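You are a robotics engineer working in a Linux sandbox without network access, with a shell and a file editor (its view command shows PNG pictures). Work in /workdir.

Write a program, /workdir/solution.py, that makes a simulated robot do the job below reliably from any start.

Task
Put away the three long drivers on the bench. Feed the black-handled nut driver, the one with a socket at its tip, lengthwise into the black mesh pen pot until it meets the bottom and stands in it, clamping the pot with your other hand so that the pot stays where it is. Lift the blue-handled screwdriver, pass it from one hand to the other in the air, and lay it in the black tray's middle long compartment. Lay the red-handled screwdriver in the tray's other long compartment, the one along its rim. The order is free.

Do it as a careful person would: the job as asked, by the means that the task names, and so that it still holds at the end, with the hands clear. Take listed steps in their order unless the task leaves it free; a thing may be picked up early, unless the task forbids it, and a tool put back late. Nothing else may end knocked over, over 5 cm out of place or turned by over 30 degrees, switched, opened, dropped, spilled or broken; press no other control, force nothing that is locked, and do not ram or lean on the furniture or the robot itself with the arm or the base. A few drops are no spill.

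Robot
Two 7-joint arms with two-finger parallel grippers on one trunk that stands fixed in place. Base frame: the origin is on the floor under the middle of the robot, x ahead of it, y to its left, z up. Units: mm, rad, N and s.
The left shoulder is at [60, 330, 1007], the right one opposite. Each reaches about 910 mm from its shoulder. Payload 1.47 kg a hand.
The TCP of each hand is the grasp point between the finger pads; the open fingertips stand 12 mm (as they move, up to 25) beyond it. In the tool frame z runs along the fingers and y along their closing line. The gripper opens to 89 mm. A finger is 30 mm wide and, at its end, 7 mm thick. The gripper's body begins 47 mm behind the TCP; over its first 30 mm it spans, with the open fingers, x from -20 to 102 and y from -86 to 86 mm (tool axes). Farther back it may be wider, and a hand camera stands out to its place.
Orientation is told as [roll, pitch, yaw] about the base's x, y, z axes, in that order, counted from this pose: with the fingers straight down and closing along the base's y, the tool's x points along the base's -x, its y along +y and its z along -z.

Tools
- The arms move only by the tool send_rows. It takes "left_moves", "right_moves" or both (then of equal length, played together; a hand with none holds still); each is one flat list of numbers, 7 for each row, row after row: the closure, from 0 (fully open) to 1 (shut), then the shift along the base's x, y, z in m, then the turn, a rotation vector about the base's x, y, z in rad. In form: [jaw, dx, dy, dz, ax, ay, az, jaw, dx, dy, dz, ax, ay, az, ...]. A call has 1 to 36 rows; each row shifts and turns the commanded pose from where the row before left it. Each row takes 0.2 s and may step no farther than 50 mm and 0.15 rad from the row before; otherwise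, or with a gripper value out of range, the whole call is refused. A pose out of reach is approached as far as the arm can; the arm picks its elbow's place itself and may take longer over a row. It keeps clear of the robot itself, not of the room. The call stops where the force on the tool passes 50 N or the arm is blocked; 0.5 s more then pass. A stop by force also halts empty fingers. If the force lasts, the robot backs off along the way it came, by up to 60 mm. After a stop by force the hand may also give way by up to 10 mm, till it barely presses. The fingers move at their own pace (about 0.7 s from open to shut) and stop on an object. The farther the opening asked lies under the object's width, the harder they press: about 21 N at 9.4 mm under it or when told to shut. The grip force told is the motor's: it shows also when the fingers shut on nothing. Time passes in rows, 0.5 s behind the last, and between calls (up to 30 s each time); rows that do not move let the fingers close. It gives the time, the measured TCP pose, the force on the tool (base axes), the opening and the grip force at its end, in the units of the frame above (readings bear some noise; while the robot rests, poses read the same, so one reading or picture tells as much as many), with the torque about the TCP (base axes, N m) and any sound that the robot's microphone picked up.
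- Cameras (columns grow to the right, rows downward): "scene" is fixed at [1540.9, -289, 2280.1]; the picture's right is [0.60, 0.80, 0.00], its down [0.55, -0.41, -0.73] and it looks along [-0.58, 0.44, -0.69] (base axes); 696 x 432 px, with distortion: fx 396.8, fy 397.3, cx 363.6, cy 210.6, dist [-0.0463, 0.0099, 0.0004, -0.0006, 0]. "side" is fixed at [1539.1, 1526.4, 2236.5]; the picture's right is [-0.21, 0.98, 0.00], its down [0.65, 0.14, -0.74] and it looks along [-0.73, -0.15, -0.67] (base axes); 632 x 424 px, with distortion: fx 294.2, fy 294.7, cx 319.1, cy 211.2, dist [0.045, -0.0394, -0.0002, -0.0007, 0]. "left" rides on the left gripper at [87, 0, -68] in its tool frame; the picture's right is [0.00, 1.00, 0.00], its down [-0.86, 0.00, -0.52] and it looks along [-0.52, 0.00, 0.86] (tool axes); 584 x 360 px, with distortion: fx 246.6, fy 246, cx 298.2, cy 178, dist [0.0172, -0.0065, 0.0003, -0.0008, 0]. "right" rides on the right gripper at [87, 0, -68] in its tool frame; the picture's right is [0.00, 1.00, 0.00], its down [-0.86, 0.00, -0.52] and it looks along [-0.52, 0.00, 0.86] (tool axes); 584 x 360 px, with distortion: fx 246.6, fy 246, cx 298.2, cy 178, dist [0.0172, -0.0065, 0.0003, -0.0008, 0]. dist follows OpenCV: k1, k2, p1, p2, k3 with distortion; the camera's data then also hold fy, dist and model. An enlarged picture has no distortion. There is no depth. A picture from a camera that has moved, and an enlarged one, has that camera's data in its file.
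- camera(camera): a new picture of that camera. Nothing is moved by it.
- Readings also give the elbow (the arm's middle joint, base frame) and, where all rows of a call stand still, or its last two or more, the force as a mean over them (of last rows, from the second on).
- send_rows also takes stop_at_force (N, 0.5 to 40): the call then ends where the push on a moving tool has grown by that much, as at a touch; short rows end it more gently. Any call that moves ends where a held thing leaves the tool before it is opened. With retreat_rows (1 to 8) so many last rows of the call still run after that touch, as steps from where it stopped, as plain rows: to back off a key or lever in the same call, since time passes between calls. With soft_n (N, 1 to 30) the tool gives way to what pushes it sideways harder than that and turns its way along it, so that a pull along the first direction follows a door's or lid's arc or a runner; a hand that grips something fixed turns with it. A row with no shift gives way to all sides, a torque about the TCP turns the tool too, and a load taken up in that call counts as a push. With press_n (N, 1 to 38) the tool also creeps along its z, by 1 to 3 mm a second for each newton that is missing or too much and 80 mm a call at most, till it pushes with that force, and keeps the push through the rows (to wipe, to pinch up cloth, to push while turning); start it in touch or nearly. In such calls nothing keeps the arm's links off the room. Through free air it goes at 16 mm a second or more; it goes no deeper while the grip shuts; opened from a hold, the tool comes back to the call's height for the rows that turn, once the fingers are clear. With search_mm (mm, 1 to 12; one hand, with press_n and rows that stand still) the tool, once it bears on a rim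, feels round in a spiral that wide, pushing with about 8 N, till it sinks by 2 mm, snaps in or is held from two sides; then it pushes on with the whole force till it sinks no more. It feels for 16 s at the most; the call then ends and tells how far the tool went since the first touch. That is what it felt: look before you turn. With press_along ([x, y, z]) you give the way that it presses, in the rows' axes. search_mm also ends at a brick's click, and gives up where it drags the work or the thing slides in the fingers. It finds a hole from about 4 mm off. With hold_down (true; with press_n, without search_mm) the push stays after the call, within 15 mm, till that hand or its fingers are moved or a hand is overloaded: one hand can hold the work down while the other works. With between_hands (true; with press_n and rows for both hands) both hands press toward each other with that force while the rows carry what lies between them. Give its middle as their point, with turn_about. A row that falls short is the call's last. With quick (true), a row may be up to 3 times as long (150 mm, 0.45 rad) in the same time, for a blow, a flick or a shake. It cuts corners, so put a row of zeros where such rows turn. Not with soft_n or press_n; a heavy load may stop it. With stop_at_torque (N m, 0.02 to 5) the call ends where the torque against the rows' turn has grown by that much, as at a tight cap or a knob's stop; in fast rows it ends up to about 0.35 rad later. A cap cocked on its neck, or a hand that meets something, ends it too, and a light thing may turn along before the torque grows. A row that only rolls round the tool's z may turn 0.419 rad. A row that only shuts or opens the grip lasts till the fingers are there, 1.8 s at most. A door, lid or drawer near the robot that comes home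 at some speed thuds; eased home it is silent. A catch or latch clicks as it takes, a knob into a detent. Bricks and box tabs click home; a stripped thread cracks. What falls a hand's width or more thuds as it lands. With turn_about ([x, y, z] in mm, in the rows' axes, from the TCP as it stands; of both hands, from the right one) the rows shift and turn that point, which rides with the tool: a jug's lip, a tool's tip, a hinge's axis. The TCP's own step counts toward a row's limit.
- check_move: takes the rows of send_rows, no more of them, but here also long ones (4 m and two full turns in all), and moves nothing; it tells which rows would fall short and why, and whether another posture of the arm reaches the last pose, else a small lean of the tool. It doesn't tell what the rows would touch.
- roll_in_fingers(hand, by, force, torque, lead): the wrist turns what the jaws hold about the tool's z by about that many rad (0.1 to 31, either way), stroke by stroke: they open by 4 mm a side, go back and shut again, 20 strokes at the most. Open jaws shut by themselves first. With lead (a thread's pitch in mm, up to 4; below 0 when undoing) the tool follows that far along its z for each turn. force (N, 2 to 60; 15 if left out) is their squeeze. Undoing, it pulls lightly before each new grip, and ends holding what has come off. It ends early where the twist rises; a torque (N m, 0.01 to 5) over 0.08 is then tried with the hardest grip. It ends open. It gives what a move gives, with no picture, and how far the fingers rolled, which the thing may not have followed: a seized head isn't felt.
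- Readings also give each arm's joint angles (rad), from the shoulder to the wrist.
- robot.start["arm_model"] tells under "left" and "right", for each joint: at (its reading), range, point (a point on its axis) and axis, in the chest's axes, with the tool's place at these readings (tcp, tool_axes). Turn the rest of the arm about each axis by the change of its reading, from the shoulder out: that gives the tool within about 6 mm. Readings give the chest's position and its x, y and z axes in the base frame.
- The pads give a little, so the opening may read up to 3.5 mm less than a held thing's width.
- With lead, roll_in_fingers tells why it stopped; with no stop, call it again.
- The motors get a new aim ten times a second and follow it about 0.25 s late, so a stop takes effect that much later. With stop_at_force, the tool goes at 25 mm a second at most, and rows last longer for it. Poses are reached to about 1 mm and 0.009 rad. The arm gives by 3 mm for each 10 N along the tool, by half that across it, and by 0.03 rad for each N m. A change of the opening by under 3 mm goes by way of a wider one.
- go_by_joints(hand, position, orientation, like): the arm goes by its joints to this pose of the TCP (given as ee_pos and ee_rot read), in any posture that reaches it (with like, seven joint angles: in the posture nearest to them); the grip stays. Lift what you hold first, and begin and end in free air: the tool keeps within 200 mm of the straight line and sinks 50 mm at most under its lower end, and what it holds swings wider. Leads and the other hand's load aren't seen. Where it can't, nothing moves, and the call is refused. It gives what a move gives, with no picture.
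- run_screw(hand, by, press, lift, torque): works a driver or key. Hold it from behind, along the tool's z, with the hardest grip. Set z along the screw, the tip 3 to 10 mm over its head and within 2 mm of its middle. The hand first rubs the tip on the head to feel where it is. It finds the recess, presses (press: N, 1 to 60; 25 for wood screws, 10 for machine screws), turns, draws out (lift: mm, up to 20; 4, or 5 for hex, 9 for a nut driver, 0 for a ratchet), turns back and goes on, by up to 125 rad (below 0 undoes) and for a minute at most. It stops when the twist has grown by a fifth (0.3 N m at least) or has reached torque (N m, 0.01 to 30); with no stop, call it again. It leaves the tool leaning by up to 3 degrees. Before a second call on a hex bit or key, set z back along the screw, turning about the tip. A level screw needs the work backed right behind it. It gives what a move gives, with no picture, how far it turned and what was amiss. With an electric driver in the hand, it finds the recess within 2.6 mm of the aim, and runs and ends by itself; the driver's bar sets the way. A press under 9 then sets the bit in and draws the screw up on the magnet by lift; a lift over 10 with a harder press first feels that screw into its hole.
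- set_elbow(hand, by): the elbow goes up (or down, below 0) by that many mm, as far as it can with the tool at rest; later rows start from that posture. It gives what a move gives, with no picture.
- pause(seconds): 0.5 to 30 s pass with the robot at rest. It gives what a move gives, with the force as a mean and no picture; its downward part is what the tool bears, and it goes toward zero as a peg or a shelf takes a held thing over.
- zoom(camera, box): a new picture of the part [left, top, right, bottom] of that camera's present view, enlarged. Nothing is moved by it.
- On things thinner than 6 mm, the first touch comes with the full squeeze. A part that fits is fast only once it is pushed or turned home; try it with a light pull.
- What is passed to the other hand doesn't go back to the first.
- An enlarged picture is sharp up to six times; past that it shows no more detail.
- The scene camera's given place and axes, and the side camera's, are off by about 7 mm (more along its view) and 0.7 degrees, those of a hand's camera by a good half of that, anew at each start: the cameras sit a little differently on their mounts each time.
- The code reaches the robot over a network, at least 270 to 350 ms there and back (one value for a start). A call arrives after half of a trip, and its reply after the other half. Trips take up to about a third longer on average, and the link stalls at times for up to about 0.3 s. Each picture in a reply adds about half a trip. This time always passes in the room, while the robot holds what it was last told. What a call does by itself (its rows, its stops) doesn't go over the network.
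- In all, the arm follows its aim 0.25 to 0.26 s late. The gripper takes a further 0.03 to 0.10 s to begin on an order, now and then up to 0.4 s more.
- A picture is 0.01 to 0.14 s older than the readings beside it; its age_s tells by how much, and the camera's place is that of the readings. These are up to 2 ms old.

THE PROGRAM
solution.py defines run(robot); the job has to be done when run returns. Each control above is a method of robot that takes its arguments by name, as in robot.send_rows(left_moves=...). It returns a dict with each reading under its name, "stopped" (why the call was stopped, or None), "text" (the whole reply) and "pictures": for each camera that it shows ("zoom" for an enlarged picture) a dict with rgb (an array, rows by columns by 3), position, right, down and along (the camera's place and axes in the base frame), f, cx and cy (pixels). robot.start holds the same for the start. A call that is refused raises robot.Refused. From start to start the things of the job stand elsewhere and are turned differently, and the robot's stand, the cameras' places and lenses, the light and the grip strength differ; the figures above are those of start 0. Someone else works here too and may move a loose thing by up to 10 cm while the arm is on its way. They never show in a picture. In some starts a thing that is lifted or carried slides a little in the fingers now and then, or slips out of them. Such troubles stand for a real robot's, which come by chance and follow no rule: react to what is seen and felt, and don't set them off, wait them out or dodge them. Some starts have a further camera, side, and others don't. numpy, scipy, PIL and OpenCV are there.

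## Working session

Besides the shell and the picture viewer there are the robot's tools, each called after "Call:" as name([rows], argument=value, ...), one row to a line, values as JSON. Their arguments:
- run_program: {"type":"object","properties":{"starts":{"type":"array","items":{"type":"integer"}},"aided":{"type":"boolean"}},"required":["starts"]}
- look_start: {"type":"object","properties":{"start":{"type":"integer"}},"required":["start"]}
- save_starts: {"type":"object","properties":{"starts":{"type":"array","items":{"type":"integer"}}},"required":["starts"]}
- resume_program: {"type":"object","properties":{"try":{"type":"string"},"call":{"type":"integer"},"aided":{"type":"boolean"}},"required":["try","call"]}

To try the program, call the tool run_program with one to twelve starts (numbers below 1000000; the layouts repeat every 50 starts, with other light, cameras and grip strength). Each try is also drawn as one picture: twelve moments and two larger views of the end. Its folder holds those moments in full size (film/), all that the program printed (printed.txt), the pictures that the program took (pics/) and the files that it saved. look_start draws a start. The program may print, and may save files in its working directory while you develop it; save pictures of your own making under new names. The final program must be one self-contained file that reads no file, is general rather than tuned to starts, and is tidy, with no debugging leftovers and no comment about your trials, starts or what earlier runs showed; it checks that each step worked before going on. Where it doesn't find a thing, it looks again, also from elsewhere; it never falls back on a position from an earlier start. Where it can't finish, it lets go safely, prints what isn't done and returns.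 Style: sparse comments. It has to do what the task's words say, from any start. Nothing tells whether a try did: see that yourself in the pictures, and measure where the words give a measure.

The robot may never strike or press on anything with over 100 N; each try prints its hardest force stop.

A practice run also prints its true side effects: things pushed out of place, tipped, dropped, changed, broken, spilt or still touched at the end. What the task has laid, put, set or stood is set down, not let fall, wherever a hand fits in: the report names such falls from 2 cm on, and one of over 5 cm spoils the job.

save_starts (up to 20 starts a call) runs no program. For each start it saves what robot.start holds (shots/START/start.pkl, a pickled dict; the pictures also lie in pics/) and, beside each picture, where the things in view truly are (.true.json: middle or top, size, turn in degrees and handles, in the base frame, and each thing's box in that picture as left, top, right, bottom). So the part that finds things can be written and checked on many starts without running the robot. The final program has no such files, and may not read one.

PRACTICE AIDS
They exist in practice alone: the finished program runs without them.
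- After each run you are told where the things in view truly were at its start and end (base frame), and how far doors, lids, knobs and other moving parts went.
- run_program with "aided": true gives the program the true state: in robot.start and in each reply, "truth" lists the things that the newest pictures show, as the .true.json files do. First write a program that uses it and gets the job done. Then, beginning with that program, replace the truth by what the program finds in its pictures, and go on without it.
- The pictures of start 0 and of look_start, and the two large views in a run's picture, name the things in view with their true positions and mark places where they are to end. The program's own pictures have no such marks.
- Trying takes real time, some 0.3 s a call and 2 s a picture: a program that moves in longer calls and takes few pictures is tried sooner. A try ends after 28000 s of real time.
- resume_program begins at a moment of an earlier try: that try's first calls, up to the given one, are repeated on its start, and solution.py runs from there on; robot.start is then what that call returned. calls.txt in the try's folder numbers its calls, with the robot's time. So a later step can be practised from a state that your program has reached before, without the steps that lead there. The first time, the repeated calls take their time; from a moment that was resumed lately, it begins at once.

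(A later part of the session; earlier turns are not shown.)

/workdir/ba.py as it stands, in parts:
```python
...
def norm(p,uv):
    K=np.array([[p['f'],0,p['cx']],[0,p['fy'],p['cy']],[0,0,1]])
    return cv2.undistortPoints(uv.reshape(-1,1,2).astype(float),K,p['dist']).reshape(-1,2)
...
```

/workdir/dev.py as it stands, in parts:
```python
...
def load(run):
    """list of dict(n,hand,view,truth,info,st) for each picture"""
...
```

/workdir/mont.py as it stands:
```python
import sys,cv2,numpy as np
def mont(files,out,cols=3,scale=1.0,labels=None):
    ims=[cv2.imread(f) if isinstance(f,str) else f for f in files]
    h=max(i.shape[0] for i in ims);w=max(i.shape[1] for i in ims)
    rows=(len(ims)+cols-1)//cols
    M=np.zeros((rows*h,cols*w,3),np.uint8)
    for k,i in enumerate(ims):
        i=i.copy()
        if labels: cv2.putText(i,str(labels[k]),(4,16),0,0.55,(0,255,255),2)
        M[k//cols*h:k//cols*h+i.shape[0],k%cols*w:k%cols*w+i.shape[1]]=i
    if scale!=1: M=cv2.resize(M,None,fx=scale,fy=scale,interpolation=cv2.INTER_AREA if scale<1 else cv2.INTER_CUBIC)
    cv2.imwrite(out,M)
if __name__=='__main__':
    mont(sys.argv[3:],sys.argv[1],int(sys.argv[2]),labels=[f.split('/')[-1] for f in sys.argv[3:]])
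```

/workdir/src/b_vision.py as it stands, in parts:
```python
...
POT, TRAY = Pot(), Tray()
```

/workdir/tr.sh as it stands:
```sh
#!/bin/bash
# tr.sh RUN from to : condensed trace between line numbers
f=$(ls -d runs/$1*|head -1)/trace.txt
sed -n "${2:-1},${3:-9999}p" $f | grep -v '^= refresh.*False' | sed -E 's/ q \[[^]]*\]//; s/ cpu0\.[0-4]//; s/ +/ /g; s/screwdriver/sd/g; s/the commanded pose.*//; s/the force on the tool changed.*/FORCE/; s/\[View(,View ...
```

Call:
run_program(starts=[2,4,5,6,7,10,11,12], aided=true)

```text
start 2: the program ran to its end; ended at 289 s after 130 calls; force stops 0; side effects: none; picture: runs/015_start2/film.png
truly, at the start (base frame, mm): pen pot middle [555.0, -4.0, 799.0], turned 170.0 degrees; nut driver middle [563.0, 199.0, 765.0], turned -91.0 degrees; instrument stand middle [124.0, 2170.0, 1025.0], turned 0.0 degrees; flat screwdriver middle [547.0, 448.0, 765.0], turned 109.0 degrees; tool tray top [550.0, -316.0, 754.0], turned 0.0 degrees; cross screwdriver middle [480.0, 100.0, 765.0], turned 90.0 degrees; tool tray top [550.0, -243.0, 754.0], turned 0.0 degrees; tool tray middle [550.0, -320.0, 767.0], turned 0.0 degrees; bolt middle [700.0, -240.0, 759.0], turned 96.0 degrees
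truly, at the end (base frame, mm): pen pot middle [554.0, -4.0, 799.0], turned 170.0 degrees; nut driver middle [547.0, 34.0, 868.0], turned -75.0 degrees; instrument stand middle [124.0, 2170.0, 1025.0], turned 0.0 degrees; flat screwdriver middle [549.0, -316.0, 762.0], turned 1.0 degrees; tool tray top [550.0, -316.0, 754.0], turned 0.0 degrees; cross screwdriver middle [548.0, -244.0, 769.0], turned -180.0 degrees; tool tray top [550.0, -243.0, 754.0], turned 0.0 degrees; tool tray middle [550.0, -320.0, 767.0], turned 0.0 degrees
truly, parts that move: green multimeter dial turns from -90 (shut) to 90 (open) degrees: -90 at the start, -90 to -90 on the way, -90 at the end
Setback: the blue screwdriver is not where it was.
Setback: the blue screwdriver has slipped out of the left hand.

start 4: the program ran to its end; ended at 225 s after 104 calls; force stops 0; side effects: none; picture: runs/015_start4/film.png
truly, at the start (base frame, mm): pen pot middle [521.0, -28.0, 799.0], turned 71.0 degrees; nut driver middle [580.0, 220.0, 765.0], turned 90.0 degrees; instrument stand middle [74.0, 2170.0, 1025.0], turned 0.0 degrees; flat screwdriver middle [445.0, 360.0, 765.0], turned -155.0 degrees; tool tray top [500.0, -316.0, 754.0], turned 0.0 degrees; cross screwdriver middle [398.0, 99.0, 765.0], turned 81.0 degrees; tool tray top [500.0, -243.0, 754.0], turned 0.0 degrees; tool tray middle [500.0, -320.0, 767.0], turned 0.0 degrees; bolt middle [650.0, -240.0, 759.0], turned 96.0 degrees; wide capacitor middle [680.0, -290.0, 763.0], turned -10.0 degrees; bolt middle [665.0, -165.0, 759.0], turned 25.0 degrees; tall capacitor middle [658.0, -110.0, 765.0], turned -90.0 degrees; block battery middle [660.0, 75.0, 774.0], turned 30.0 degrees; worn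 eraser middle [699.0, -350.0, 755.0], turned 40.0 degrees; spare rectifier board middle [700.0, -428.0, 770.0], turned 12.0 degrees
truly, at the end (base frame, mm): pen pot middle [521.0, -28.0, 799.0], turned 71.0 degrees; nut driver middle [521.0, 11.0, 868.0], turned -93.0 degrees; instrument stand middle [74.0, 2170.0, 1025.0], turned 0.0 degrees; flat screwdriver middle [516.0, -314.0, 761.0], turned 0.0 degrees; tool tray top [500.0, -316.0, 754.0], turned 0.0 degrees; cross screwdriver middle [498.0, -246.0, 769.0], turned -179.0 degrees; tool tray top [500.0, -243.0, 754.0], turned 0.0 degrees; tool tray middle [500.0, -319.0, 767.0], turned 0.0 degrees; aa battery middle [661.0, 384.0, 757.0], turned 40.0 degrees; spare rectifier board middle [700.0, -428.0, 770.0], turned 12.0 degrees; sponge middle [710.0, -530.0, 766.0]
truly, parts that move: green multimeter dial turns from -90 (shut) to 90 (open) degrees: -90 at the start, -90 to -90 on the way, -90 at the end

start 5: the program ran to its end; ended at 366 s after 168 calls; force stops 0; side effects: none; picture: runs/015_start5/film.png
truly, at the start (base frame, mm): pen pot middle [559.0, -18.0, 799.0], turned 6.0 degrees; nut driver middle [580.0, 220.0, 765.0], turned 90.0 degrees; instrument stand middle [74.0, 2170.0, 1025.0], turned 0.0 degrees; flat screwdriver middle [500.0, 220.0, 765.0], turned 90.0 degrees; tool tray top [500.0, -316.0, 754.0], turned 0.0 degrees; cross screwdriver middle [402.0, 18.0, 765.0], turned -75.0 degrees; tool tray top [500.0, -243.0, 754.0], turned 0.0 degrees; tool tray middle [500.0, -320.0, 767.0], turned 0.0 degrees; block battery middle [660.0, 75.0, 774.0], turned 30.0 degrees; red test prod middle [692.0, 129.0, 756.0], turned 9.0 degrees;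 10 ohm cement resistor middle [670.0, -40.0, 755.0], turned 65.0 degrees; black test prod middle [692.0, 300.0, 756.0], turned -5.0 degrees; insulating tape middle [725.0, 25.0, 759.0], turned 0.0 degrees; bolt middle [650.0, -240.0, 759.0], turned 96.0 degrees; green multimeter dial middle [775.0, 228.0, 787.0], turned to -90.0 degrees (shut -90.0, open 90.0); aa battery middle [661.0, 384.0, 757.0], turned 40.0 degrees
truly, at the end (base frame, mm): pen pot middle [561.0, -17.0, 799.0], turned 5.0 degrees; nut driver middle [557.0, 21.0, 851.0], turned -77.0 degrees; instrument stand middle [74.0, 2170.0, 1025.0], turned 0.0 degrees; flat screwdriver middle [518.0, -316.0, 767.0], turned 3.0 degrees; tool tray top [500.0, -319.0, 754.0], turned 0.0 degrees; cross screwdriver middle [498.0, -249.0, 769.0], turned 180.0 degrees; tool tray top [500.0, -246.0, 754.0], turned 0.0 degrees; tool tray middle [500.0, -323.0, 767.0], turned 0.0 degrees; aa battery middle [661.0, 384.0, 757.0], turned 40.0 degrees; spare rectifier board middle [700.0, -428.0, 770.0], turned 12.0 degrees; sponge middle [710.0, -530.0, 766.0]
truly, parts that move: green multimeter dial turns from -90 (shut) to 90 (open) degrees: -90 at the start, -90 to -90 on the way, -90 at the end
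Setback: the blue screwdriver has slipped out of the left hand.
Setback: the blue screwdriver has slipped out of the left hand.
Setback: the nut driver has slipped out of the left hand.
Setback: the nut driver has slipped out of the left hand.

start 6: the program ran to its end; ended at 234 s after 104 calls; force stops 0; side effects: none; picture: runs/015_start6/film.png
truly, at the start (base frame, mm): pen pot middle [554.0, -153.0, 799.0], turned 93.0 degrees; nut driver middle [569.0, 91.0, 765.0], turned -95.0 degrees; instrument stand middle [74.0, 2120.0, 1025.0], turned 0.0 degrees; flat screwdriver middle [441.0, 304.0, 765.0], turned -103.0 degrees; tool tray top [500.0, -366.0, 754.0], turned 0.0 degrees; cross screwdriver middle [448.0, -4.0, 765.0], turned -55.0 degrees; tool tray top [500.0, -293.0, 754.0], turned 0.0 degrees; block battery middle [660.0, 25.0, 774.0], turned 30.0 degrees; tool tray middle [500.0, -370.0, 767.0], turned 0.0 degrees
truly, at the end (base frame, mm): pen pot middle [556.0, -153.0, 799.0], turned 92.0 degrees; nut driver middle [548.0, -115.0, 868.0], turned -80.0 degrees; instrument stand middle [74.0, 2120.0, 1025.0], turned 0.0 degrees; flat screwdriver middle [516.0, -366.0, 761.0], turned 0.0 degrees; tool tray top [500.0, -367.0, 754.0], turned 0.0 degrees; cross screwdriver middle [499.0, -298.0, 769.0], turned 180.0 degrees; tool tray top [500.0, -294.0, 754.0], turned 0.0 degrees; tool tray middle [500.0, -371.0, 767.0], turned 0.0 degrees; spare rectifier board middle [700.0, -478.0, 770.0], turned 12.0 degrees; sponge middle [710.0, -580.0, 766.0]; aa battery middle [661.0, 334.0, 757.0], turned 40.0 degrees; worn eraser middle [699.0, -400.0, 755.0], turned 40.0 degrees
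truly, parts that move: green multimeter dial turns from -90 (shut) to 90 (open) degrees: -90 at the start, -90 to -90 on the way, -90 at the end

start 7: the program ran to its end; ended at 227 s after 105 calls; force stops 0; side effects: none; picture: runs/015_start7/film.png
truly, at the start (base frame, mm): pen pot middle [506.0, -73.0, 799.0], turned -155.0 degrees; nut driver middle [567.0, 297.0, 765.0], turned 103.0 degrees; instrument stand middle [74.0, 2170.0, 1025.0], turned 0.0 degrees; flat screwdriver middle [485.0, 110.0, 765.0], turned -89.0 degrees; tool tray top [500.0, -316.0, 754.0], turned 0.0 degrees; cross screwdriver middle [389.0, 71.0, 765.0], turned 82.0 degrees; tool tray top [500.0, -243.0, 754.0], turned 0.0 degrees; tool tray middle [500.0, -320.0, 767.0], turned 0.0 degrees; bolt middle [650.0, -240.0, 759.0], turned 96.0 degrees; bolt middle [665.0, -165.0, 759.0], turned 25.0 degrees; tall capacitor middle [658.0, -110.0, 765.0], turned -90.0 degrees; wide capacitor middle [680.0, -290.0, 763.0], turned -10.0 degrees; 10 ohm cement resistor middle [670.0, -40.0, 755.0], turned 65.0 degrees; worn eraser middle [699.0, -350.0, 755.0], turned 40.0 degrees; slim capacitor middle [735.0, -140.0, 762.0], turned -50.0 degrees
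truly, at the end (base frame, mm): pen pot middle [506.0, -73.0, 799.0], turned -155.0 degrees; nut driver middle [510.0, -32.0, 866.0], turned -100.0 degrees; instrument stand middle [74.0, 2170.0, 1025.0], turned 0.0 degrees; flat screwdriver middle [516.0, -319.0, 761.0], turned 0.0 degrees; tool tray top [500.0, -319.0, 754.0], turned 0.0 degrees; cross screwdriver middle [498.0, -249.0, 769.0], turned -179.0 degrees; tool tray top [500.0, -246.0, 754.0], turned 0.0 degrees; tool tray middle [500.0, -323.0, 767.0], turned 0.0 degrees; aa battery middle [661.0, 384.0, 757.0], turned 40.0 degrees; spare rectifier board middle [700.0, -428.0, 770.0], turned 12.0 degrees; sponge middle [710.0, -530.0, 766.0]
truly, parts that move: green multimeter dial turns from -90 (shut) to 90 (open) degrees: -90 at the start, -90 to -90 on the way, -90 at the end

start 10: the program ran to its end; ended at 233 s after 104 calls; force stops 0; side effects: none; picture: runs/015_start10/film.png
truly, at the start (base frame, mm): pen pot middle [528.0, 16.0, 799.0], turned -104.0 degrees; nut driver middle [578.0, 289.0, 765.0], turned -78.0 degrees; instrument stand middle [74.0, 2170.0, 1025.0], turned 0.0 degrees; flat screwdriver middle [416.0, 327.0, 765.0], turned -65.0 degrees; tool tray top [500.0, -316.0, 754.0], turned 0.0 degrees; cross screwdriver middle [431.0, 61.0, 765.0], turned -99.0 degrees; tool tray top [500.0, -243.0, 754.0], turned 0.0 degrees; block battery middle [660.0, 75.0, 774.0], turned 30.0 degrees
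truly, at the end (base frame, mm): pen pot middle [529.0, 16.0, 799.0], turned -105.0 degrees; nut driver middle [528.0, 56.0, 867.0], turned -93.0 degrees; instrument stand middle [74.0, 2170.0, 1025.0], turned 0.0 degrees; flat screwdriver middle [516.0, -315.0, 761.0], turned 0.0 degrees; tool tray top [500.0, -317.0, 754.0], turned 0.0 degrees; cross screwdriver middle [498.0, -249.0, 769.0], turned 180.0 degrees; tool tray top [500.0, -244.0, 754.0], turned 0.0 degrees; tool tray middle [500.0, -321.0, 767.0], turned 0.0 degrees; aa battery middle [661.0, 384.0, 757.0], turned 40.0 degrees; spare rectifier board middle [700.0, -428.0, 770.0], turned 12.0 degrees; sponge middle [710.0, -530.0, 766.0]
truly, parts that move: green multimeter dial turns from -90 (shut) to 90 (open) degrees: -90 at the start, -90 to -90 on the way, -90 at the end

start 11: the program ran to its end; ended at 445 s after 207 calls; force stops 0; side effects: tool tray was pushed out of place; cross screwdriver was let fall 4 cm into its place; picture: runs/015_start11/film.png
truly, at the start (base frame, mm): pen pot middle [479.0, 29.0, 799.0], turned 65.0 degrees; nut driver middle [530.0, 220.0, 765.0], turned 90.0 degrees; instrument stand middle [24.0, 2170.0, 1025.0], turned 0.0 degrees; flat screwdriver middle [335.0, 342.0, 765.0], turned 92.0 degrees; tool tray top [450.0, -316.0, 754.0], turned 0.0 degrees; cross screwdriver middle [392.0, 0.0, 765.0], turned 91.0 degrees; tool tray top [450.0, -243.0, 754.0], turned 0.0 degrees; tool tray middle [450.0, -320.0, 767.0], turned 0.0 degrees; bolt middle [600.0, -240.0, 759.0], turned 96.0 degrees; bolt middle [615.0, -165.0, 759.0], turned 25.0 degrees; wide capacitor middle [630.0, -290.0, 763.0], turned -10.0 degrees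; tall capacitor middle [608.0, -110.0, 765.0], turned -90.0 degrees; worn eraser middle [649.0, -350.0, 755.0], turned 40.0 degrees; slim capacitor middle [685.0, -140.0, 762.0], turned -50.0 degrees; spare rectifier board middle [650.0, -428.0, 770.0], turned 12.0 degrees; 10 ohm cement resistor middle [620.0, -40.0, 755.0], turned 65.0 degrees
truly, at the end (base frame, mm): pen pot middle [502.0, 51.0, 799.0], turned 56.0 degrees; nut driver middle [505.0, 90.0, 868.0], turned -95.0 degrees; instrument stand middle [24.0, 2170.0, 1025.0], turned 0.0 degrees; flat screwdriver middle [341.0, -14.0, 761.0], turned -89.0 degrees; tool tray top [345.0, -12.0, 754.0], turned -89.0 degrees; cross screwdriver middle [403.0, 1.0, 770.0], turned 97.0 degrees; tool tray top [418.0, -11.0, 754.0], turned -89.0 degrees; aa battery middle [611.0, 384.0, 757.0], turned 40.0 degrees; sponge middle [660.0, -530.0, 766.0]; spare rectifier board middle [650.0, -428.0, 770.0], turned 12.0 degrees; worn eraser middle [649.0, -350.0, 755.0], turned 40.0 degrees; pliers middle [710.0, 447.0, 758.0], turned -8.0 degrees; aa battery middle [671.0, 356.0, 757.0], turned -20.0 degrees; wide capacitor middle [630.0, -290.0, 763.0], turned -10.0 degrees
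truly, parts that move: green multimeter dial turns from -90 (shut) to 90 (open) degrees: -90 at the start, -90 to -90 on the way, -90 at the end
Setback: the red screwdriver has slipped out of the right hand.
Setback: the red screwdriver has slipped out of the right hand.
Setback: the tray is not where it was.
Setback: the tray was not found.
Setback: the tray was not found.
Setback: the blue screwdriver has slipped out of the left hand.
Setback: the fingers met something over the red screwdriver.
Setback: the red screwdriver can't be gripped where it lies.
Setback: the red screwdriver can't be gripped where it lies.
Not done: the red screwdriver has not been set down in its place.

start 12: the program ran to its end; ended at 279 s after 129 calls; force stops 0; side effects: none; picture: runs/015_start12/film.png
truly, at the start (base frame, mm): pen pot middle [512.0, -90.0, 799.0], turned 10.0 degrees; nut driver middle [580.0, 170.0, 765.0], turned 90.0 degrees; instrument stand middle [74.0, 2120.0, 1025.0], turned 0.0 degrees; flat screwdriver middle [465.0, 385.0, 765.0], turned -152.0 degrees; tool tray top [500.0, -366.0, 754.0], turned 0.0 degrees; cross screwdriver middle [409.0, 114.0, 765.0], turned 88.0 degrees; tool tray top [500.0, -293.0, 754.0], turned 0.0 degrees; block battery middle [660.0, 25.0, 774.0], turned 30.0 degrees; tool tray middle [500.0, -370.0, 767.0], turned 0.0 degrees; red test prod middle [692.0, 79.0, 756.0], turned 9.0 degrees; 10 ohm cement resistor middle [670.0, -90.0, 755.0], turned 65.0 degrees
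truly, at the end (base frame, mm): pen pot middle [511.0, -90.0, 799.0], turned 11.0 degrees; nut driver middle [512.0, -51.0, 867.0], turned -89.0 degrees; instrument stand middle [74.0, 2120.0, 1025.0], turned 0.0 degrees; flat screwdriver middle [515.0, -370.0, 761.0], turned 0.0 degrees; tool tray top [501.0, -370.0, 754.0], turned 1.0 degrees; cross screwdriver middle [515.0, -297.0, 769.0], turned 0.0 degrees; tool tray top [500.0, -297.0, 754.0], turned 1.0 degrees; tool tray middle [501.0, -374.0, 767.0], turned 1.0 degrees; spare rectifier board middle [700.0, -478.0, 770.0], turned 12.0 degrees; sponge middle [710.0, -580.0, 766.0]; aa battery middle [661.0, 334.0, 757.0], turned 40.0 degrees; worn eraser middle [699.0, -400.0, 755.0], turned 40.0 degrees
truly, parts that move: green multimeter dial turns from -90 (shut) to 90 (open) degrees: -90 at the start, -90 to -90 on the way, -90 at the end
Setback: the red screwdriver has slipped out of the right hand.
Setback: the tray is not where it was.
```

```bash
cd /workdir && ./tr.sh 015_start11 1 175 170
```

```text
> survey()
 1 go_b left t4 [ 426.8 229.8 1090.4] w 88.9 88.8 F [-0.5, -0.2, -0.3] g 0.1 
 2 camera left
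 3 go_b right t9 [ 426.9 -229.7 1090. ] w 88.9 88.8 F [-0.2, -0.2, 0.4] g 0.0 
 4 camera right
= identify(tray,) -> True [ 449. -320.05 750.03 0. ] cpu0.9
= identify(pen pot,) -> True [478.17 28.03 750.44]
= identify(blue sd,) -> True [335.57 285.77 764.47 -0.04 1. -0.05]
= identify(red sd,) -> True [392.71 -51.17 764.24 -0.02 1. -0.06]
= identify(nut driver,) -> True [528.76 156.04 764.87 0.01 1. -0.04] cpu1.9
= in_place(red sd) -> False 
> stow(red sd)
> pick(red sd,{'right': 0},{89.0: 0, 33.0: 1, 55.0: 2, 124.0: 5})
= plan_pick(red sd,{'right': 0},{89.0: 0, 33.0: 1, 55.0: 2, 124.0: 5}) -> [right,[33.00,1,0,0,48.53],[ 0.54 -0.04 0.16 2.26 -0.05 0.96 -0.87]] 
 5 go_b left t16 [ 379.1 521.3 1050.1] w 88.9 88.8 F [0.4, -0.6, 0.0] g 0.1 
 6 go_b right t18 [392.6 -61.3 908. ] w 88.9 88.8 F [-0.4, 0.3, 0.5] g 0.0 
 7 send right t21 [392.9 -61.8 908.2] w 88.9 49.1 F [0.8, -0.3, -0.6] g 0.0 
 8 camera right
= follow(red sd,) -> 0.53 [392.51 -50.7 764.31 -0.02 1. -0.06]
 9 send right t24 [392.6 -66.2 828.2] w 88.9 49.1 F [-0.8, -0.5, 0.8] g 0.1 
 10 camera right
= follow(red sd,) -> 0.42 [392.5 -50.66 764.73 -0.02 1. -0.06]
 11 send right t28 [392.4 -69. 779.7] w 88.9 49.1 F [-0.1, 0.6, 0.4] g 0.0 
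 12 send right t30 [392.6 -68.9 780. ] w 88.9 33.4 F [-0.1, 0.4, 1.0] g 26.1 
 13 send right t34 [393.2 -68.6 910.8] w 88.9 0.0 F [0.0, -0.3, 0.4] g 16.3 stopped in row 12 (right hand): the held thing left the tool; 
! pick(red sd,{'right': 0},{89.0: 0, 33.0: 1, 55.0: 2, 124.0: 5}) Slipped('the red sd has slipped out of the right hand')
! stow(red sd) Slipped('the red sd has slipped out of the right hand')
> withdraw()
> search(red sd)
 14 send right t36 [393.2 -68.6 910.8] w 88.9 88.7 F [0.4, -0.2, 0.2] g 0.0 
 15 go_b right t39 [ 330.3 -68.2 1090.7] w 88.9 88.7 F [0.6, 0.5, -0.1] g 0.0 
 16 camera right
= follow(pen pot,,0.66) -> 4.80 [482.41 30.29 750.39]
= identify(red sd,) -> True [445.05 -32.91 764.18 -0.29 0.96 -0.06]
= in_place(red sd) -> False 
> stow(red sd)
> pick(red sd,{'right': 0},{89.0: 0, 33.0: 1, 55.0: 2, 124.0: 5})
= plan_pick(red sd,{'right': 0},{89.0: 0, 33.0: 1, 55.0: 2, 124.0: 5}) -> [right,[33.00,1,-12,0,48.53],[ 0.39 0.06 0.13 2.17 0.18 0.89 -1.46]] 
 17 go_b right t44 [456.9 -72.7 907.7] w 88.9 88.7 F [0.3, 0.0, -0.2] g 0.0 
 18 send right t46 [456.7 -72.4 907.9] w 88.9 48.8 F [0.1, -0.1, -0.6] g 0.0 
 19 camera right
= follow(red sd,) -> 2.15 [446.48 -34.47 764.17 -0.3 0.95 -0.06]
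 20 send right t49 [455. -61.8 828.5] w 88.9 48.8 F [0.1, -0.6, -0.3] g 0.1 
 21 camera right
= follow(red sd,) -> 0.41 [446.74 -34.44 764.18 -0.3 0.95 -0.06]
 22 send right t53 [452.8 -53.7 779.6] w 88.9 48.8 F [-0.1, 0.2, 1.0] g 0.1 
 23 send right t55 [453. -53.8 779.7] w 88.9 29.7 F [-0.1, 0.2, -0.3] g 25.8 
 24 send right t59 [453.1 -54.5 909.6] w 88.9 29.7 F [-0.2, -1.4, 0.3] g 25.7 
 25 camera right
= check_load(right,) -> 5.56 [17.64 -0. 17.76 0.97 -0. 0.24]
> lay(right)
= plan_lay(right) -> [[-1,0,0,4],[ 0.03 0.2 0.18 1.93 -0.07 1.21 -2.89]] 
 26 go_b right t62 [ 518.3 -242.5 911.8] w 88.9 29.5 F [0.9, 0.2, -1.1] g 25.8 
 27 camera right
= check_load(right,) -> 11.92 [16.6 0. 19.1 0.95 0. 0.31]
= plan_lay(right,[-1]) -> [[-1,0,0,4],[ 0. 0.26 0.21 1.85 -0.07 1.3 -2.89]] 
 28 send right t65 [ 520.9 -243.2 833.8] w 88.9 0.0 F [-0.2, -0.7, 0.0] g 21.1 stopped in row 8 (right hand): the held thing left the tool; 
! lay(right) Slipped('the red sd has slipped out of the right hand')
! stow(red sd) Slipped('the red sd has slipped out of the right hand')
> withdraw()
 29 send right t68 [ 543.3 -236.7 940.8] w 88.9 0.0 F [0.4, -0.1, 0.3] g 20.9 
> search(red sd)
 30 send right t70 [ 543.3 -236.8 940.8] w 88.9 89.1 F [0.4, -0.7, 0.0] g 0.1 
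 31 go_b right t75 [ 457.4 -243.6 1090.1] w 88.9 89.1 F [0.6, -0.1, 0.2] g 0.1 
 32 camera right
= identify(red sd,) -> True [ 493.41 -255.87 768.31 -1. -0.04 -0.06]
= in_place(red sd) -> False 
> stow(red sd)
> pick(red sd,{'right': 0},{89.0: 0, 33.0: 1, 55.0: 2, 124.0: 5})
= plan_pick(red sd,{'right': 0},{89.0: 0, 33.0: 1, 55.0: 2, 124.0: 5}) -> [right,[55.00,-1,12,0,47.59],[0.12 0.14 0.03 2.02 0.01 1.14 0.11]] 
 33 go_b right t79 [ 512.1 -254.9 912. ] w 88.9 89.1 F [0.2, -0.1, 0.7] g 0.0 
 34 send right t82 [ 512.1 -254.7 912.1] w 88.9 47.9 F [-0.8, 0.2, -0.2] g 0.1 
 35 camera right
= follow(red sd,) -> 0.78 [ 492.64 -255.91 768.43 -1. -0.04 -0.06]
 36 send right t85 [ 500.2 -255.8 832.4] w 88.9 47.9 F [0.7, -0.3, -0.4] g 0.1 
 37 camera right
= follow(red sd,) -> 0.46 [ 492.52 -256.29 768.6 -1. -0.04 -0.06]
 38 send right t89 [ 491.8 -256.7 783.8] w 88.9 47.9 F [1.4, -0.4, -0.2] g 0.1 
 39 send right t95 [ 491.5 -257.2 784. ] w 88.9 36.8 F [-0.5, -0.7, -0.2] g 26.3 
 40 send right t99 [ 491.1 -256.4 911.8] w 88.9 35.9 F [0.7, 0.5, -4.0] g 26.4 
 41 camera right
= check_load(right,) -> 6.79 [ 4.81 -0. 8.87 -0.98 0. 0.22]
> lay(right)
= plan_lay(right) -> [[-1,0,0,0],[0.14 0.1 0.04 2.07 0.03 1.13 0.16]] 
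 42 go_b right t101 [ 496. -244.4 907.4] w 88.9 35.2 F [-0.1, -0.2, -0.8] g 26.0 
 43 camera right
! lay(right) Lost('the tray is not where it was')
! stow(red sd) Lost('the tray is not where it was')
> withdraw()
> search(tray)
 44 go_b right t103 [ 559.5 -400.3 920.5] w 88.9 34.6 F [-0.9, 0.2, -3.8] g 25.9 
 45 send left t105 [ 380.2 520.5 1050.1] w 88.9 33.7 F [0.1, -0.6, -0.2] g 0.1 
 46 send left t106 [ 380.2 520.5 1050.1] w 88.9 33.5 F [0.0, -0.3, 0.0] g 0.0 stopped in row 1 (right hand): the held thing left the tool; 
 47 go_b left t109 [ 445.9 -184.3 1090.1] w 88.9 33.2 F [0.1, -0.3, -0.6] g 0.0 
 48 camera left
= identify(tray,) -> False None
 49 send left t113 [ 445.3 -185.6 1090.3] w 88.9 33.2 F [0.1, 0.7, 0.2] g 0.0 
 50 go_b left t114 [ 465.2 -186.8 1090.5] w 88.9 32.8 F [0.2, 0.0, -0.3] g 0.0 
 51 camera left
= identify(tray,) -> False None cpu0.7
 52 send left t117 [ 465.1 -186.6 1090.4] w 88.9 32.8 F [-0.4, -0.2, 0.1] g 0.2 
 53 send left t118 [ 465.1 -186.6 1090.4] w 88.9 32.8 F [0.3, -0.2, -0.1] g 0.1 
 54 go_b left t120 [ 635.1 -105.5 1090.5] w 88.9 32.3 F [0.1, 0.8, 0.6] g 0.1 
 55 camera left
= identify(tray,) -> False None cpu0.6
 56 send left t123 [ 635.1 -105.4 1090.2] w 88.9 32.3 F [-0.2, 0.5, 0.9] g 0.0 
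 57 go_b left t127 [ 513.5 -0.1 1089.9] w 88.9 32.3 F [0.1, 0.3, 0.1] g 0.1 
 58 camera left
= identify(tray,) -> False None
 59 send left t130 [ 513.6 -0.3 1090.2] w 88.9 32.3 F [-0.8, 0.8, -0.1] g 0.1 
 60 go_b left t132 [ 363.2 150.5 1090. ] w 88.9 32.3 F [-0.1, -0.9, 0.3] g 0.1 
 61 camera left
= identify(tray,) -> False None cpu0.5
 62 send left t135 [ 363.3 150.2 1089.9] w 88.9 32.3 F [0.1, -0.3, 0.4] g 0.0 
 63 go_b left t139 [ 427.4 229.9 1090.2] w 88.9 32.3 F [0.2, -0.7, 0.5] g 0.1 
 64 camera left
= follow(pen pot,,0.66) -> 3.49 [485.82 29.96 751.01]
= identify(tray,) -> False None cpu0.7
 65 send left t142 [ 427.4 229.7 1090.2] w 88.9 32.3 F [-0.5, -0.3, 0.2] g 0.0 
 66 go_b left t144 [ 617.5 249.8 1090.3] w 88.9 32.3 F [0.4, 0.6, 1.5] g 0.1 
 67 camera left
= identify(tray,) -> False None cpu0.6
 68 send left t147 [ 617. 249.4 1090.5] w 88.9 32.3 F [0.9, -0.9, -0.1] g 0.1 
 69 go_b left t149 [ 356.6 500.2 1175.7] w 88.9 32.3 F [0.0, 0.1, 0.2] g 0.0 
 70 camera left
= identify(tray,) -> False None cpu0.6
! search(tray) NoWay('the tray was not found')
> withdraw()
> search(tray)
 71 send left t152 [ 357. 499.7 1176.7] w 88.9 32.3 F [0.4, -0.5, 0.8] g 0.0 
 72 send left t153 [ 357. 499.7 1176.7] w 88.9 32.3 F [0.1, 0.5, -0.5] g 0.2 
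 73 go_b left t156 [ 444.4 -187.4 1090.3] w 88.9 32.3 F [-0.4, 0.0, 0.6] g 0.1 
 74 camera left
= identify(tray,) -> False None
 75 send left t158 [ 445.4 -185.7 1090.4] w 88.9 32.3 F [-0.3, -0.5, 0.1] g 0.1 
 76 go_b left t160 [ 465. -186.7 1090. ] w 88.9 32.3 F [0.4, -0.1, 0.3] g 0.0 
 77 camera left
= identify(tray,) -> False None cpu0.7
 78 send left t162 [ 465.4 -186.1 1090.3] w 88.9 32.3 F [0.2, -0.1, 0.7] g 0.1 
 79 send left t164 [ 465.4 -186.1 1090.3] w 88.9 32.3 F [0.2, -0.2, 0.7] g 0.1 
 80 go_b left t166 [ 635.4 -105.2 1090. ] w 88.9 32.3 F [0.3, 0.1, 0.3] g 0.0 
 81 camera left
= identify(tray,) -> False None cpu0.5
 82 send left t169 [ 635.3 -105.3 1089.8] w 88.9 32.3 F [-0.2, 0.5, -0.4] g 0.0 
 83 go_b left t173 [ 513. -0.6 1091. ] w 88.9 33.0 F [0.4, -0.3, 0.0] g 0.2 
 84 camera left
= identify(tray,) -> False None
 85 send left t176 [ 513.2 -0.5 1090.5] w 88.9 33.0 F [-0.6, 0.0, -0.2] g 0.0 
 86 go_b left t178 [ 362.8 150.6 1090.2] w 88.9 33.0 F [0.4, -0.2, -0.1] g 0.1 
 87 camera left
= identify(tray,) -> False None cpu0.5
 88 send left t181 [ 363.2 150.3 1090.2] w 88.9 33.0 F [-1.1, -0.4, 0.4] g 0.1 
 89 go_b left t185 [ 426.7 230.1 1090. ] w 88.9 33.0 F [-0.4, 0.5, 0.4] g 0.1 
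 90 camera left
```

View /workdir/runs/015_start11/film.png

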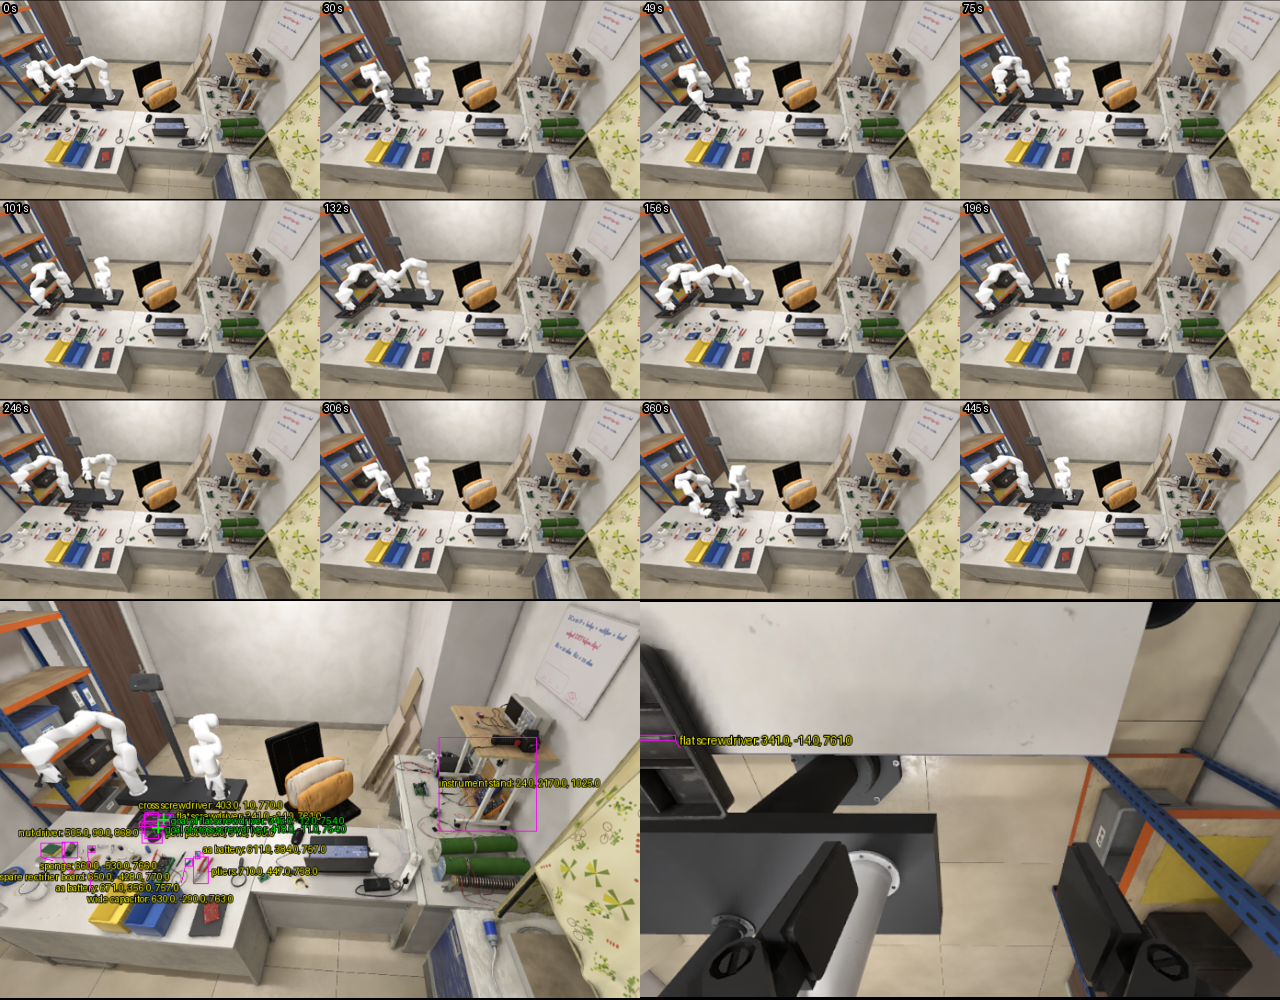

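```bash
cd /workdir && cat > t_moves.py <<'EOF'
from dev import *
# where did the tray / pot move (from truth in pictures)
for run in sys.argv[1:]:
    last={}
    for p in load(run):
        for th in (TRAY,POT):
            if th in p['truth']:
                x=p['truth'][th]
                if th in last and np.linalg.norm(x[:2]-last[th][1][:2])>1.5: print(run,th.name,'moved',(x-last[th][1]).round(2),'between',last[th][0],p['n'],p['info'].get('where'))
                last[th]=p['n'],x
EOF
python t_moves.py 015_start2 015_start4 015_start5 015_start6 015_start7 015_start10 015_start12; ./tr.sh 015_start7 22 100 170
```

```text
015_start5 tray moved [ 0. -3.  0.  0.] between 18 26 ['inspect']
015_start5 pen pot moved [2. 1. 0.] between 116 126 ['search']
015_start6 pen pot moved [2. 0. 0.] between 78 82 ['stand', 'feed']
015_start7 tray moved [ 0. -3.  0.  0.] between 18 26 ['inspect']
015_start12 tray moved [ 0.   -4.    0.    0.02] between 33 41 ['inspect']
 10 camera right
= follow(red sd,) -> 0.52 [381.7 20.84 763.47 0.15 0.99 -0.05]
 11 send right t31 [387.8 58. 777.5] w 88.8 39.7 F [-0.3, -0.9, 0.2] g 0.1 
 12 send right t33 [387.7 57.8 777.6] w 88.8 27.4 F [-0.1, 0.6, 0.1] g 28.1 
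 13 send right t36 [444.1 57.7 907.5] w 88.8 27.4 F [-0.5, -1.2, 0.3] g 27.5 
 14 camera right
= check_load(right,) -> 1.24 [36.69 0. 15.29 -1. -0. 0. ]
> lay(right)
= plan_lay(right) -> [[-1,0,0,0],[ 0.15 -0. 0.04 2.23 -0.01 0.86 0.2 ]] 
 15 go_b right t40 [ 511.7 -244.2 910.8] w 88.8 27.4 F [1.0, 0.9, -0.4] g 27.6 
 16 camera right
= check_load(right,) -> 1.14 [36.08 -0. 14.69 -1. 0. 0. ]
= plan_lay(right,[-1]) -> [[-1,0,0,0],[ 0.15 0. 0.04 2.23 -0.01 0.86 0.2 ]] 
 17 send right t44 [ 512.4 -244.1 829.2] w 88.8 27.4 F [1.2, 0.2, -1.3] g 28.1 
 18 camera right
= check_load(right,) -> 0.95 [36.49 0. 14.09 -1. -0. 0.01]
 19 send right t46 [ 510.1 -245.8 825.4] w 88.8 27.4 F [-0.8, -0.6, -1.3] g 28.1 
 20 send right t49 [ 510.8 -245.7 781.6] w 88.8 27.4 F [0.0, -0.2, 0.5] g 28.0 stopped in row 15 (right hand): FORCE
 21 send right t51 [ 510.8 -245.8 781.6] w 88.8 33.4 F [-0.1, 0.4, 0.3] g 0.4 
 22 send right t54 [ 503.3 -245.9 910.7] w 88.8 33.4 F [-0.4, 0.2, 0.1] g 0.0 
 23 send right t56 [ 503.3 -245.9 910.6] w 88.8 88.6 F [0.3, 0.0, -0.3] g 0.1 
> inspect(tray,red sd)
 24 send right t58 [ 503.3 -245.9 910.6] w 88.8 88.6 F [0.7, -0.4, -0.3] g 0.1 
 25 go_b right t60 [ 435.6 -321.7 1114.5] w 88.8 88.6 F [0.2, 0.2, -0.1] g 0.1 
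 26 camera right
= follow(tray,) -> 3.09 [ 500.9 -322.95 749.48 0. ]
= follow(red sd,,0.30) -> 3.79 [ 549.62 -248.26 767.37 -1. 0.01 -0.06]
= in_place(red sd) -> True 
= in_place(blue sd) -> False 
> stow(blue sd)
> pick(blue sd,{'left': 0},{89.0: 0, 33.0: 1, 124.0: 7})
= plan_pick(blue sd,{'left': 0},{89.0: 0, 33.0: 1, 124.0: 7}) -> [left,[89.00,-1,0,0,40.00],[ 0.38 0.1 0.09 2.1 -0.06 0.97 2.1 ]] 
 27 go_b right t63 [ 380.4 -519.2 1050.1] w 88.8 88.6 F [0.1, 0.2, -0.3] g 0.1 
 28 go_b left t68 [484.7 120.3 906.7] w 88.8 88.6 F [0.0, 0.6, 0.1] g 0.0 
 29 send left t70 [484.9 120.6 906.8] w 40.4 88.6 F [-0.3, 0.0, -0.2] g 0.0 
 30 camera left
= follow(blue sd,) -> 1.04 [485.03 164.78 764.13 0.02 -1. -0.05]
 31 send left t72 [485.6 124.6 827.4] w 39.9 88.6 F [0.5, -0.5, 0.9] g 0.1 
 32 camera left
= follow(blue sd,) -> 0.21 [485. 164.68 764.17 0.01 -1. -0.04]
 33 send left t77 [485.3 127.2 777.2] w 39.9 88.6 F [0.2, -0.4, -0.5] g 0.0 
 34 send left t79 [485.2 127.2 777.1] w 27.0 88.6 F [1.4, -1.1, 1.2] g 27.6 
 35 send left t82 [500.9 127.2 907.5] w 27.0 88.6 F [-0.4, -0.4, -0.5] g 27.8 
 36 camera left
= check_load(left,) -> 0.81 [36.96 0. 14.66 -1. -0. 0.01]
> hand_over(left)
 37 send right t85 [ 380.3 -520.3 1048.9] w 27.0 59.9 F [0.5, -0.1, -0.6] g 0.1 
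 38 go_b left t88 [547.5 195.2 969.3] w 27.0 59.9 F [0.4, -0.3, -0.6] g 27.5 
 39 go_b right t91 [491.7 45.8 969.8] w 27.0 59.9 F [0.8, -0.4, 0.1] g 0.1 
 40 camera left
 41 camera right
= check_load(left,) -> 1.01 [36.86 0. 13.9 -1. -0. 0.01]
 42 send right t95 [491.7 116.7 968.2] w 27.0 59.9 F [0.6, 0.2, 0.1] g 0.1 
 43 camera left
 44 camera right
= check_load(left,) -> 0.73 [36.99 0. 13.96 -1. -0. 0.01]
 45 send right t99 [492.4 165.9 969.5] w 27.0 59.9 F [0.2, -0.3, 0.4] g 0.1 
 46 send right t101 [492. 166.4 969.1] w 27.0 33.1 F [0.1, 1.1, 0.5] g 27.8 
 47 send left t103 [547.5 195.1 969.2] w 59.6 33.1 F [0.3, 0.5, -0.2] g 0.0 
 48 send left t106 [546.9 305.8 969.2] w 60.5 33.1 F [-0.1, -0.3, 0.6] g 0.0 
 49 go_b left t110 [ 379.8 519.5 1049.5] w 60.0 33.1 F [0.1, -0.9, 0.0] g 0.1 
 50 camera right
= check_load(right,) -> 6.88 [19.46 -0. 11.5 1. -0. -0.03]
> lay(right)
= plan_lay(right) -> [[1,18,0,0],[ 0.02 -0.15 0.01 2.36 0. 1.01 0.02]] 
 51 go_b right t113 [461.1 -40.1 982.7] w 60.0 33.1 F [0.4, 0.1, -0.5] g 27.9 
 52 go_b right t115 [ 445.5 -319.2 911.5] w 60.0 33.1 F [-0.8, -0.5, -1.9] g 27.3 
 53 camera right
= check_load(right,) -> 1.20 [19.35 -0. 12.57 1. -0. -0.03]
= plan_lay(right,[1]) -> [[1,18,0,0],[ 0.02 -0.16 0.01 2.36 0. 1.02 0.02]] 
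 54 send right t118 [ 443.7 -317.7 832.8] w 60.0 33.1 F [0.2, 0.1, -0.6] g 28.1 
 55 camera right
= check_load(right,) -> 0.81 [18.8 -0. 12.8 1. -0. -0.03]
 56 send right t120 [ 444. -320.5 827.8] w 60.0 33.1 F [0.4, -0.7, -0.7] g 27.5 
 57 send right t124 [ 444.9 -319.3 784.9] w 60.0 33.1 F [-0.3, 0.5, -0.4] g 28.1 stopped in row 14 (right hand): FORCE
 58 send right t125 [ 444.9 -319.3 784.9] w 60.0 39.2 F [-0.1, 0.1, -0.5] g 0.1 
```

```bash
cd /workdir && ./tr.sh 015_start11 176 400 170 | grep -n -A22 "put_back" | head -50; ./tr.sh 015_start12 20 75 150
```

```text
12:> put_back(right)
13- 97 go_b left t199 [ 379.5 520.1 1050.3] w 88.9 33.0 F [0.2, -0.1, -0.1] g 0.1 
14- 98 go_b right t203 [392.6 -47.6 886.2] w 88.9 33.0 F [0.6, -0.7, -0.3] g 25.5 
15- 99 send right t207 [392.8 -47.9 826.1] w 88.9 32.2 F [1.0, 0.1, -3.4] g 26.0 stopped in row 13 (right hand): FORCE
16- 100 send right t209 [393.1 -47.7 825.7] w 88.9 46.9 F [0.4, 0.5, 0.4] g 0.0 
17- 101 send right t212 [392.9 -47.9 955.7] w 88.9 46.9 F [0.2, -0.6, -0.3] g 0.0 
18-> search(tray)
19- 102 send right t215 [392.8 -47.8 955.5] w 88.9 88.7 F [-0.5, -0.2, 0.2] g 0.0 
20- 103 go_b right t218 [ 386.6 -321.4 1176.4] w 88.9 88.7 F [0.3, 0.0, -0.3] g 0.1 
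21- 104 camera right
22-= follow(red sd,,0.66) -> 54.34 [407.95 -45.71 764.26 -0.07 1. -0.06]
23-= refresh(View) -> True 
24-= identify(tray,) -> True [340.57 -12.91 749.87 -1.55] cpu1.1
25-= in_place(blue sd) -> False 
26-> stow(blue sd)
27-> pick(blue sd,{'left': 0},{89.0: 0, 33.0: 1, 124.0: 7})
28-= plan_pick(blue sd,{'left': 0},{89.0: 0, 33.0: 1, 124.0: 7}) -> [left,[33.00,1,0,14,48.54],[ 0.06 -0.26 0.05 2.45 0.1 1.19 1.67]] 
29- 105 go_b right t222 [ 380.5 -519.7 1049.8] w 88.9 88.7 F [0.9, -0.8, 1.1] g 0.1 
30- 106 go_b left t226 [371.9 275.4 910.9] w 88.9 88.7 F [0.6, -0.8, -0.1] g 0.1 
31- 107 send left t228 [371.8 275.7 911.1] w 48.6 88.7 F [0.4, 0.7, 0.3] g 0.0 
32- 108 camera left
33-= follow(blue sd,) -> 1.86 [337.11 286.42 765.28 -0.04 1. -0.05]
34-! follow(red sd,,0.66) Lost('the red sd is not where it was')
= follow(nut driver,,0.66) -> 8.39 [575.57 104.61 771.41 0.04 1. -0.08]
= refresh(View,[red sd]) -> True 
= plan_pick(red sd,{'right': 0},{89.0: 0, 33.0: 1, 55.0: 2, 124.0: 5}) -> [right,[89.00,-1,0,0,40.35],[ 0.81 0.39 0.11 1.7 -0.08 1.1 2.57]] 
 9 send right t25 [408.5 108.6 906.9] w 88.6 40.5 F [0.6, 0.9, 0.1] g 0.0 
 10 camera right
= follow(red sd,) -> 0.10 [408.01 63.5 763.01 0.04 1. -0.06]
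 11 send right t28 [409.5 104.3 825.5] w 88.6 40.5 F [0.0, 0.7, -0.3] g 0.1 
 12 camera right
= follow(red sd,) -> 0.73 [407.82 63.79 763.63 0.04 1. -0.05]
 13 send right t32 [409.7 101.1 776.8] w 88.6 40.5 F [-0.2, -0.2, 0.3] g 0.0 
 14 send right t34 [409.5 101.3 777.1] w 88.6 27.4 F [-0.3, 0.5, 0.8] g 27.6 
 15 send right t38 [498.4 101.3 907. ] w 88.6 27.4 F [-0.1, -0.1, -0.7] g 27.9 
 16 camera right
= check_load(right,) -> 1.93 [36.39 -0. 13.73 -1. 0. 0. ]
> lay(right)
= plan_lay(right) -> [[-1,0,0,0],[ 0.06 -0.02 0.02 2.26 -0.01 0.85 0.09]] 
 17 go_b right t41 [552.4 -64.9 917.8] w 88.6 0.0 F [2.7, -3.6, 0.2] g 19.1 stopped (right hand): the held thing left the tool; 
! lay(right) Slipped('the red sd has slipped out of the right hand')
! stow(red sd) Slipped('the red sd has slipped out of the right hand')
> withdraw()
> search(red sd)
 18 send right t43 [549.5 -57.1 917.3] w 88.6 89.0 F [0.7, 0.0, -0.9] g 0.1 
 19 go_b right t46 [ 489.5 -65. 1089.2] w 88.6 89.0 F [-0.5, -0.1, -0.3] g 0.1 
 20 camera right
= identify(red sd,) -> True [399.83 83.31 762.79 0.55 0.83 -0.06]
= in_place(red sd) -> False 
> stow(red sd)
> pick(red sd,{'right': 0},{89.0: 0, 33.0: 1, 55.0: 2, 124.0: 5})
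= plan_pick(red sd,{'right': 0},{89.0: 0, 33.0: 1, 55.0: 2, 124.0: 5}) -> [right,[33.00,1,0,0,48.53],[ 0.71 0.28 0.19 1.85 -0.07 1.07 -0.05]] 
 21 go_b right t49 [393.8 74.3 907.1] w 88.6 89.0 F [-0.2, 0.3, -0.5] g 0.0 
 22 send right t51 [393.7 74.4 907. ] w 88.6 49.0 F [-0.3, -0.3, 0.4] g 0.1 
 23 camera right
= follow(red sd,) -> 2.52 [398.31 81.34 763.04 0.56 0.83 -0.06]
 24 send right t54 [389.5 68.7 827.3] w 88.6 49.0 F [-0.1, -0.3, -0.7] g 0.0 
 25 camera right
= follow(red sd,) -> 0.64 [398.35 81.01 763.58 0.56 0.83 -0.06]
 26 send right t58 [388.6 65.5 778.3] w 88.6 49.0 F [0.4, -0.6, -0.7] g 0.0 
 27 send right t60 [388.6 65.6 778.5] w 88.6 33.4 F [-0.4, -0.5, -0.6] g 28.2 
 28 send right t64 [498.7 65. 908.6] w 88.6 33.4 F [-1.1, 0.5, -1.1] g 28.0 
 29 camera right
= check_load(right,) -> 4.49 [20.09 -0. 10.92 1. -0. -0.01]
> lay(right)
= plan_lay(right) -> [[1,18,0,0],[ 0.07 -0.14 0.02 2.35 0.01 1. 0.09]] 
 30 go_b right t67 [ 448.6 -293.7 908.9] w 88.6 32.0 F [0.1, -0.8, -0.3] g 28.2 
 31 camera right
= check_load(right,) -> 2.02 [20.96 -0. 9.66 1. -0. -0. ]
= plan_lay(right,[1]) -> [[1,18,0,0],[ 0.07 -0.14 0.02 2.37 0.01 0.98 0.09]] 
 32 send right t71 [ 448.4 -294.1 827.3] w 88.6 32.0 F [0.2, -0.9, 0.5] g 28.6 
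 33 camera right
= check_load(right,) -> 2.46 [20.59 -0. 10.29 1. 0. 0.01]
 34 send right t73 [ 445.4 -296.3 822.8] w 88.6 32.0 F [0.7, -0.3, -0.8] g 27.4 
```

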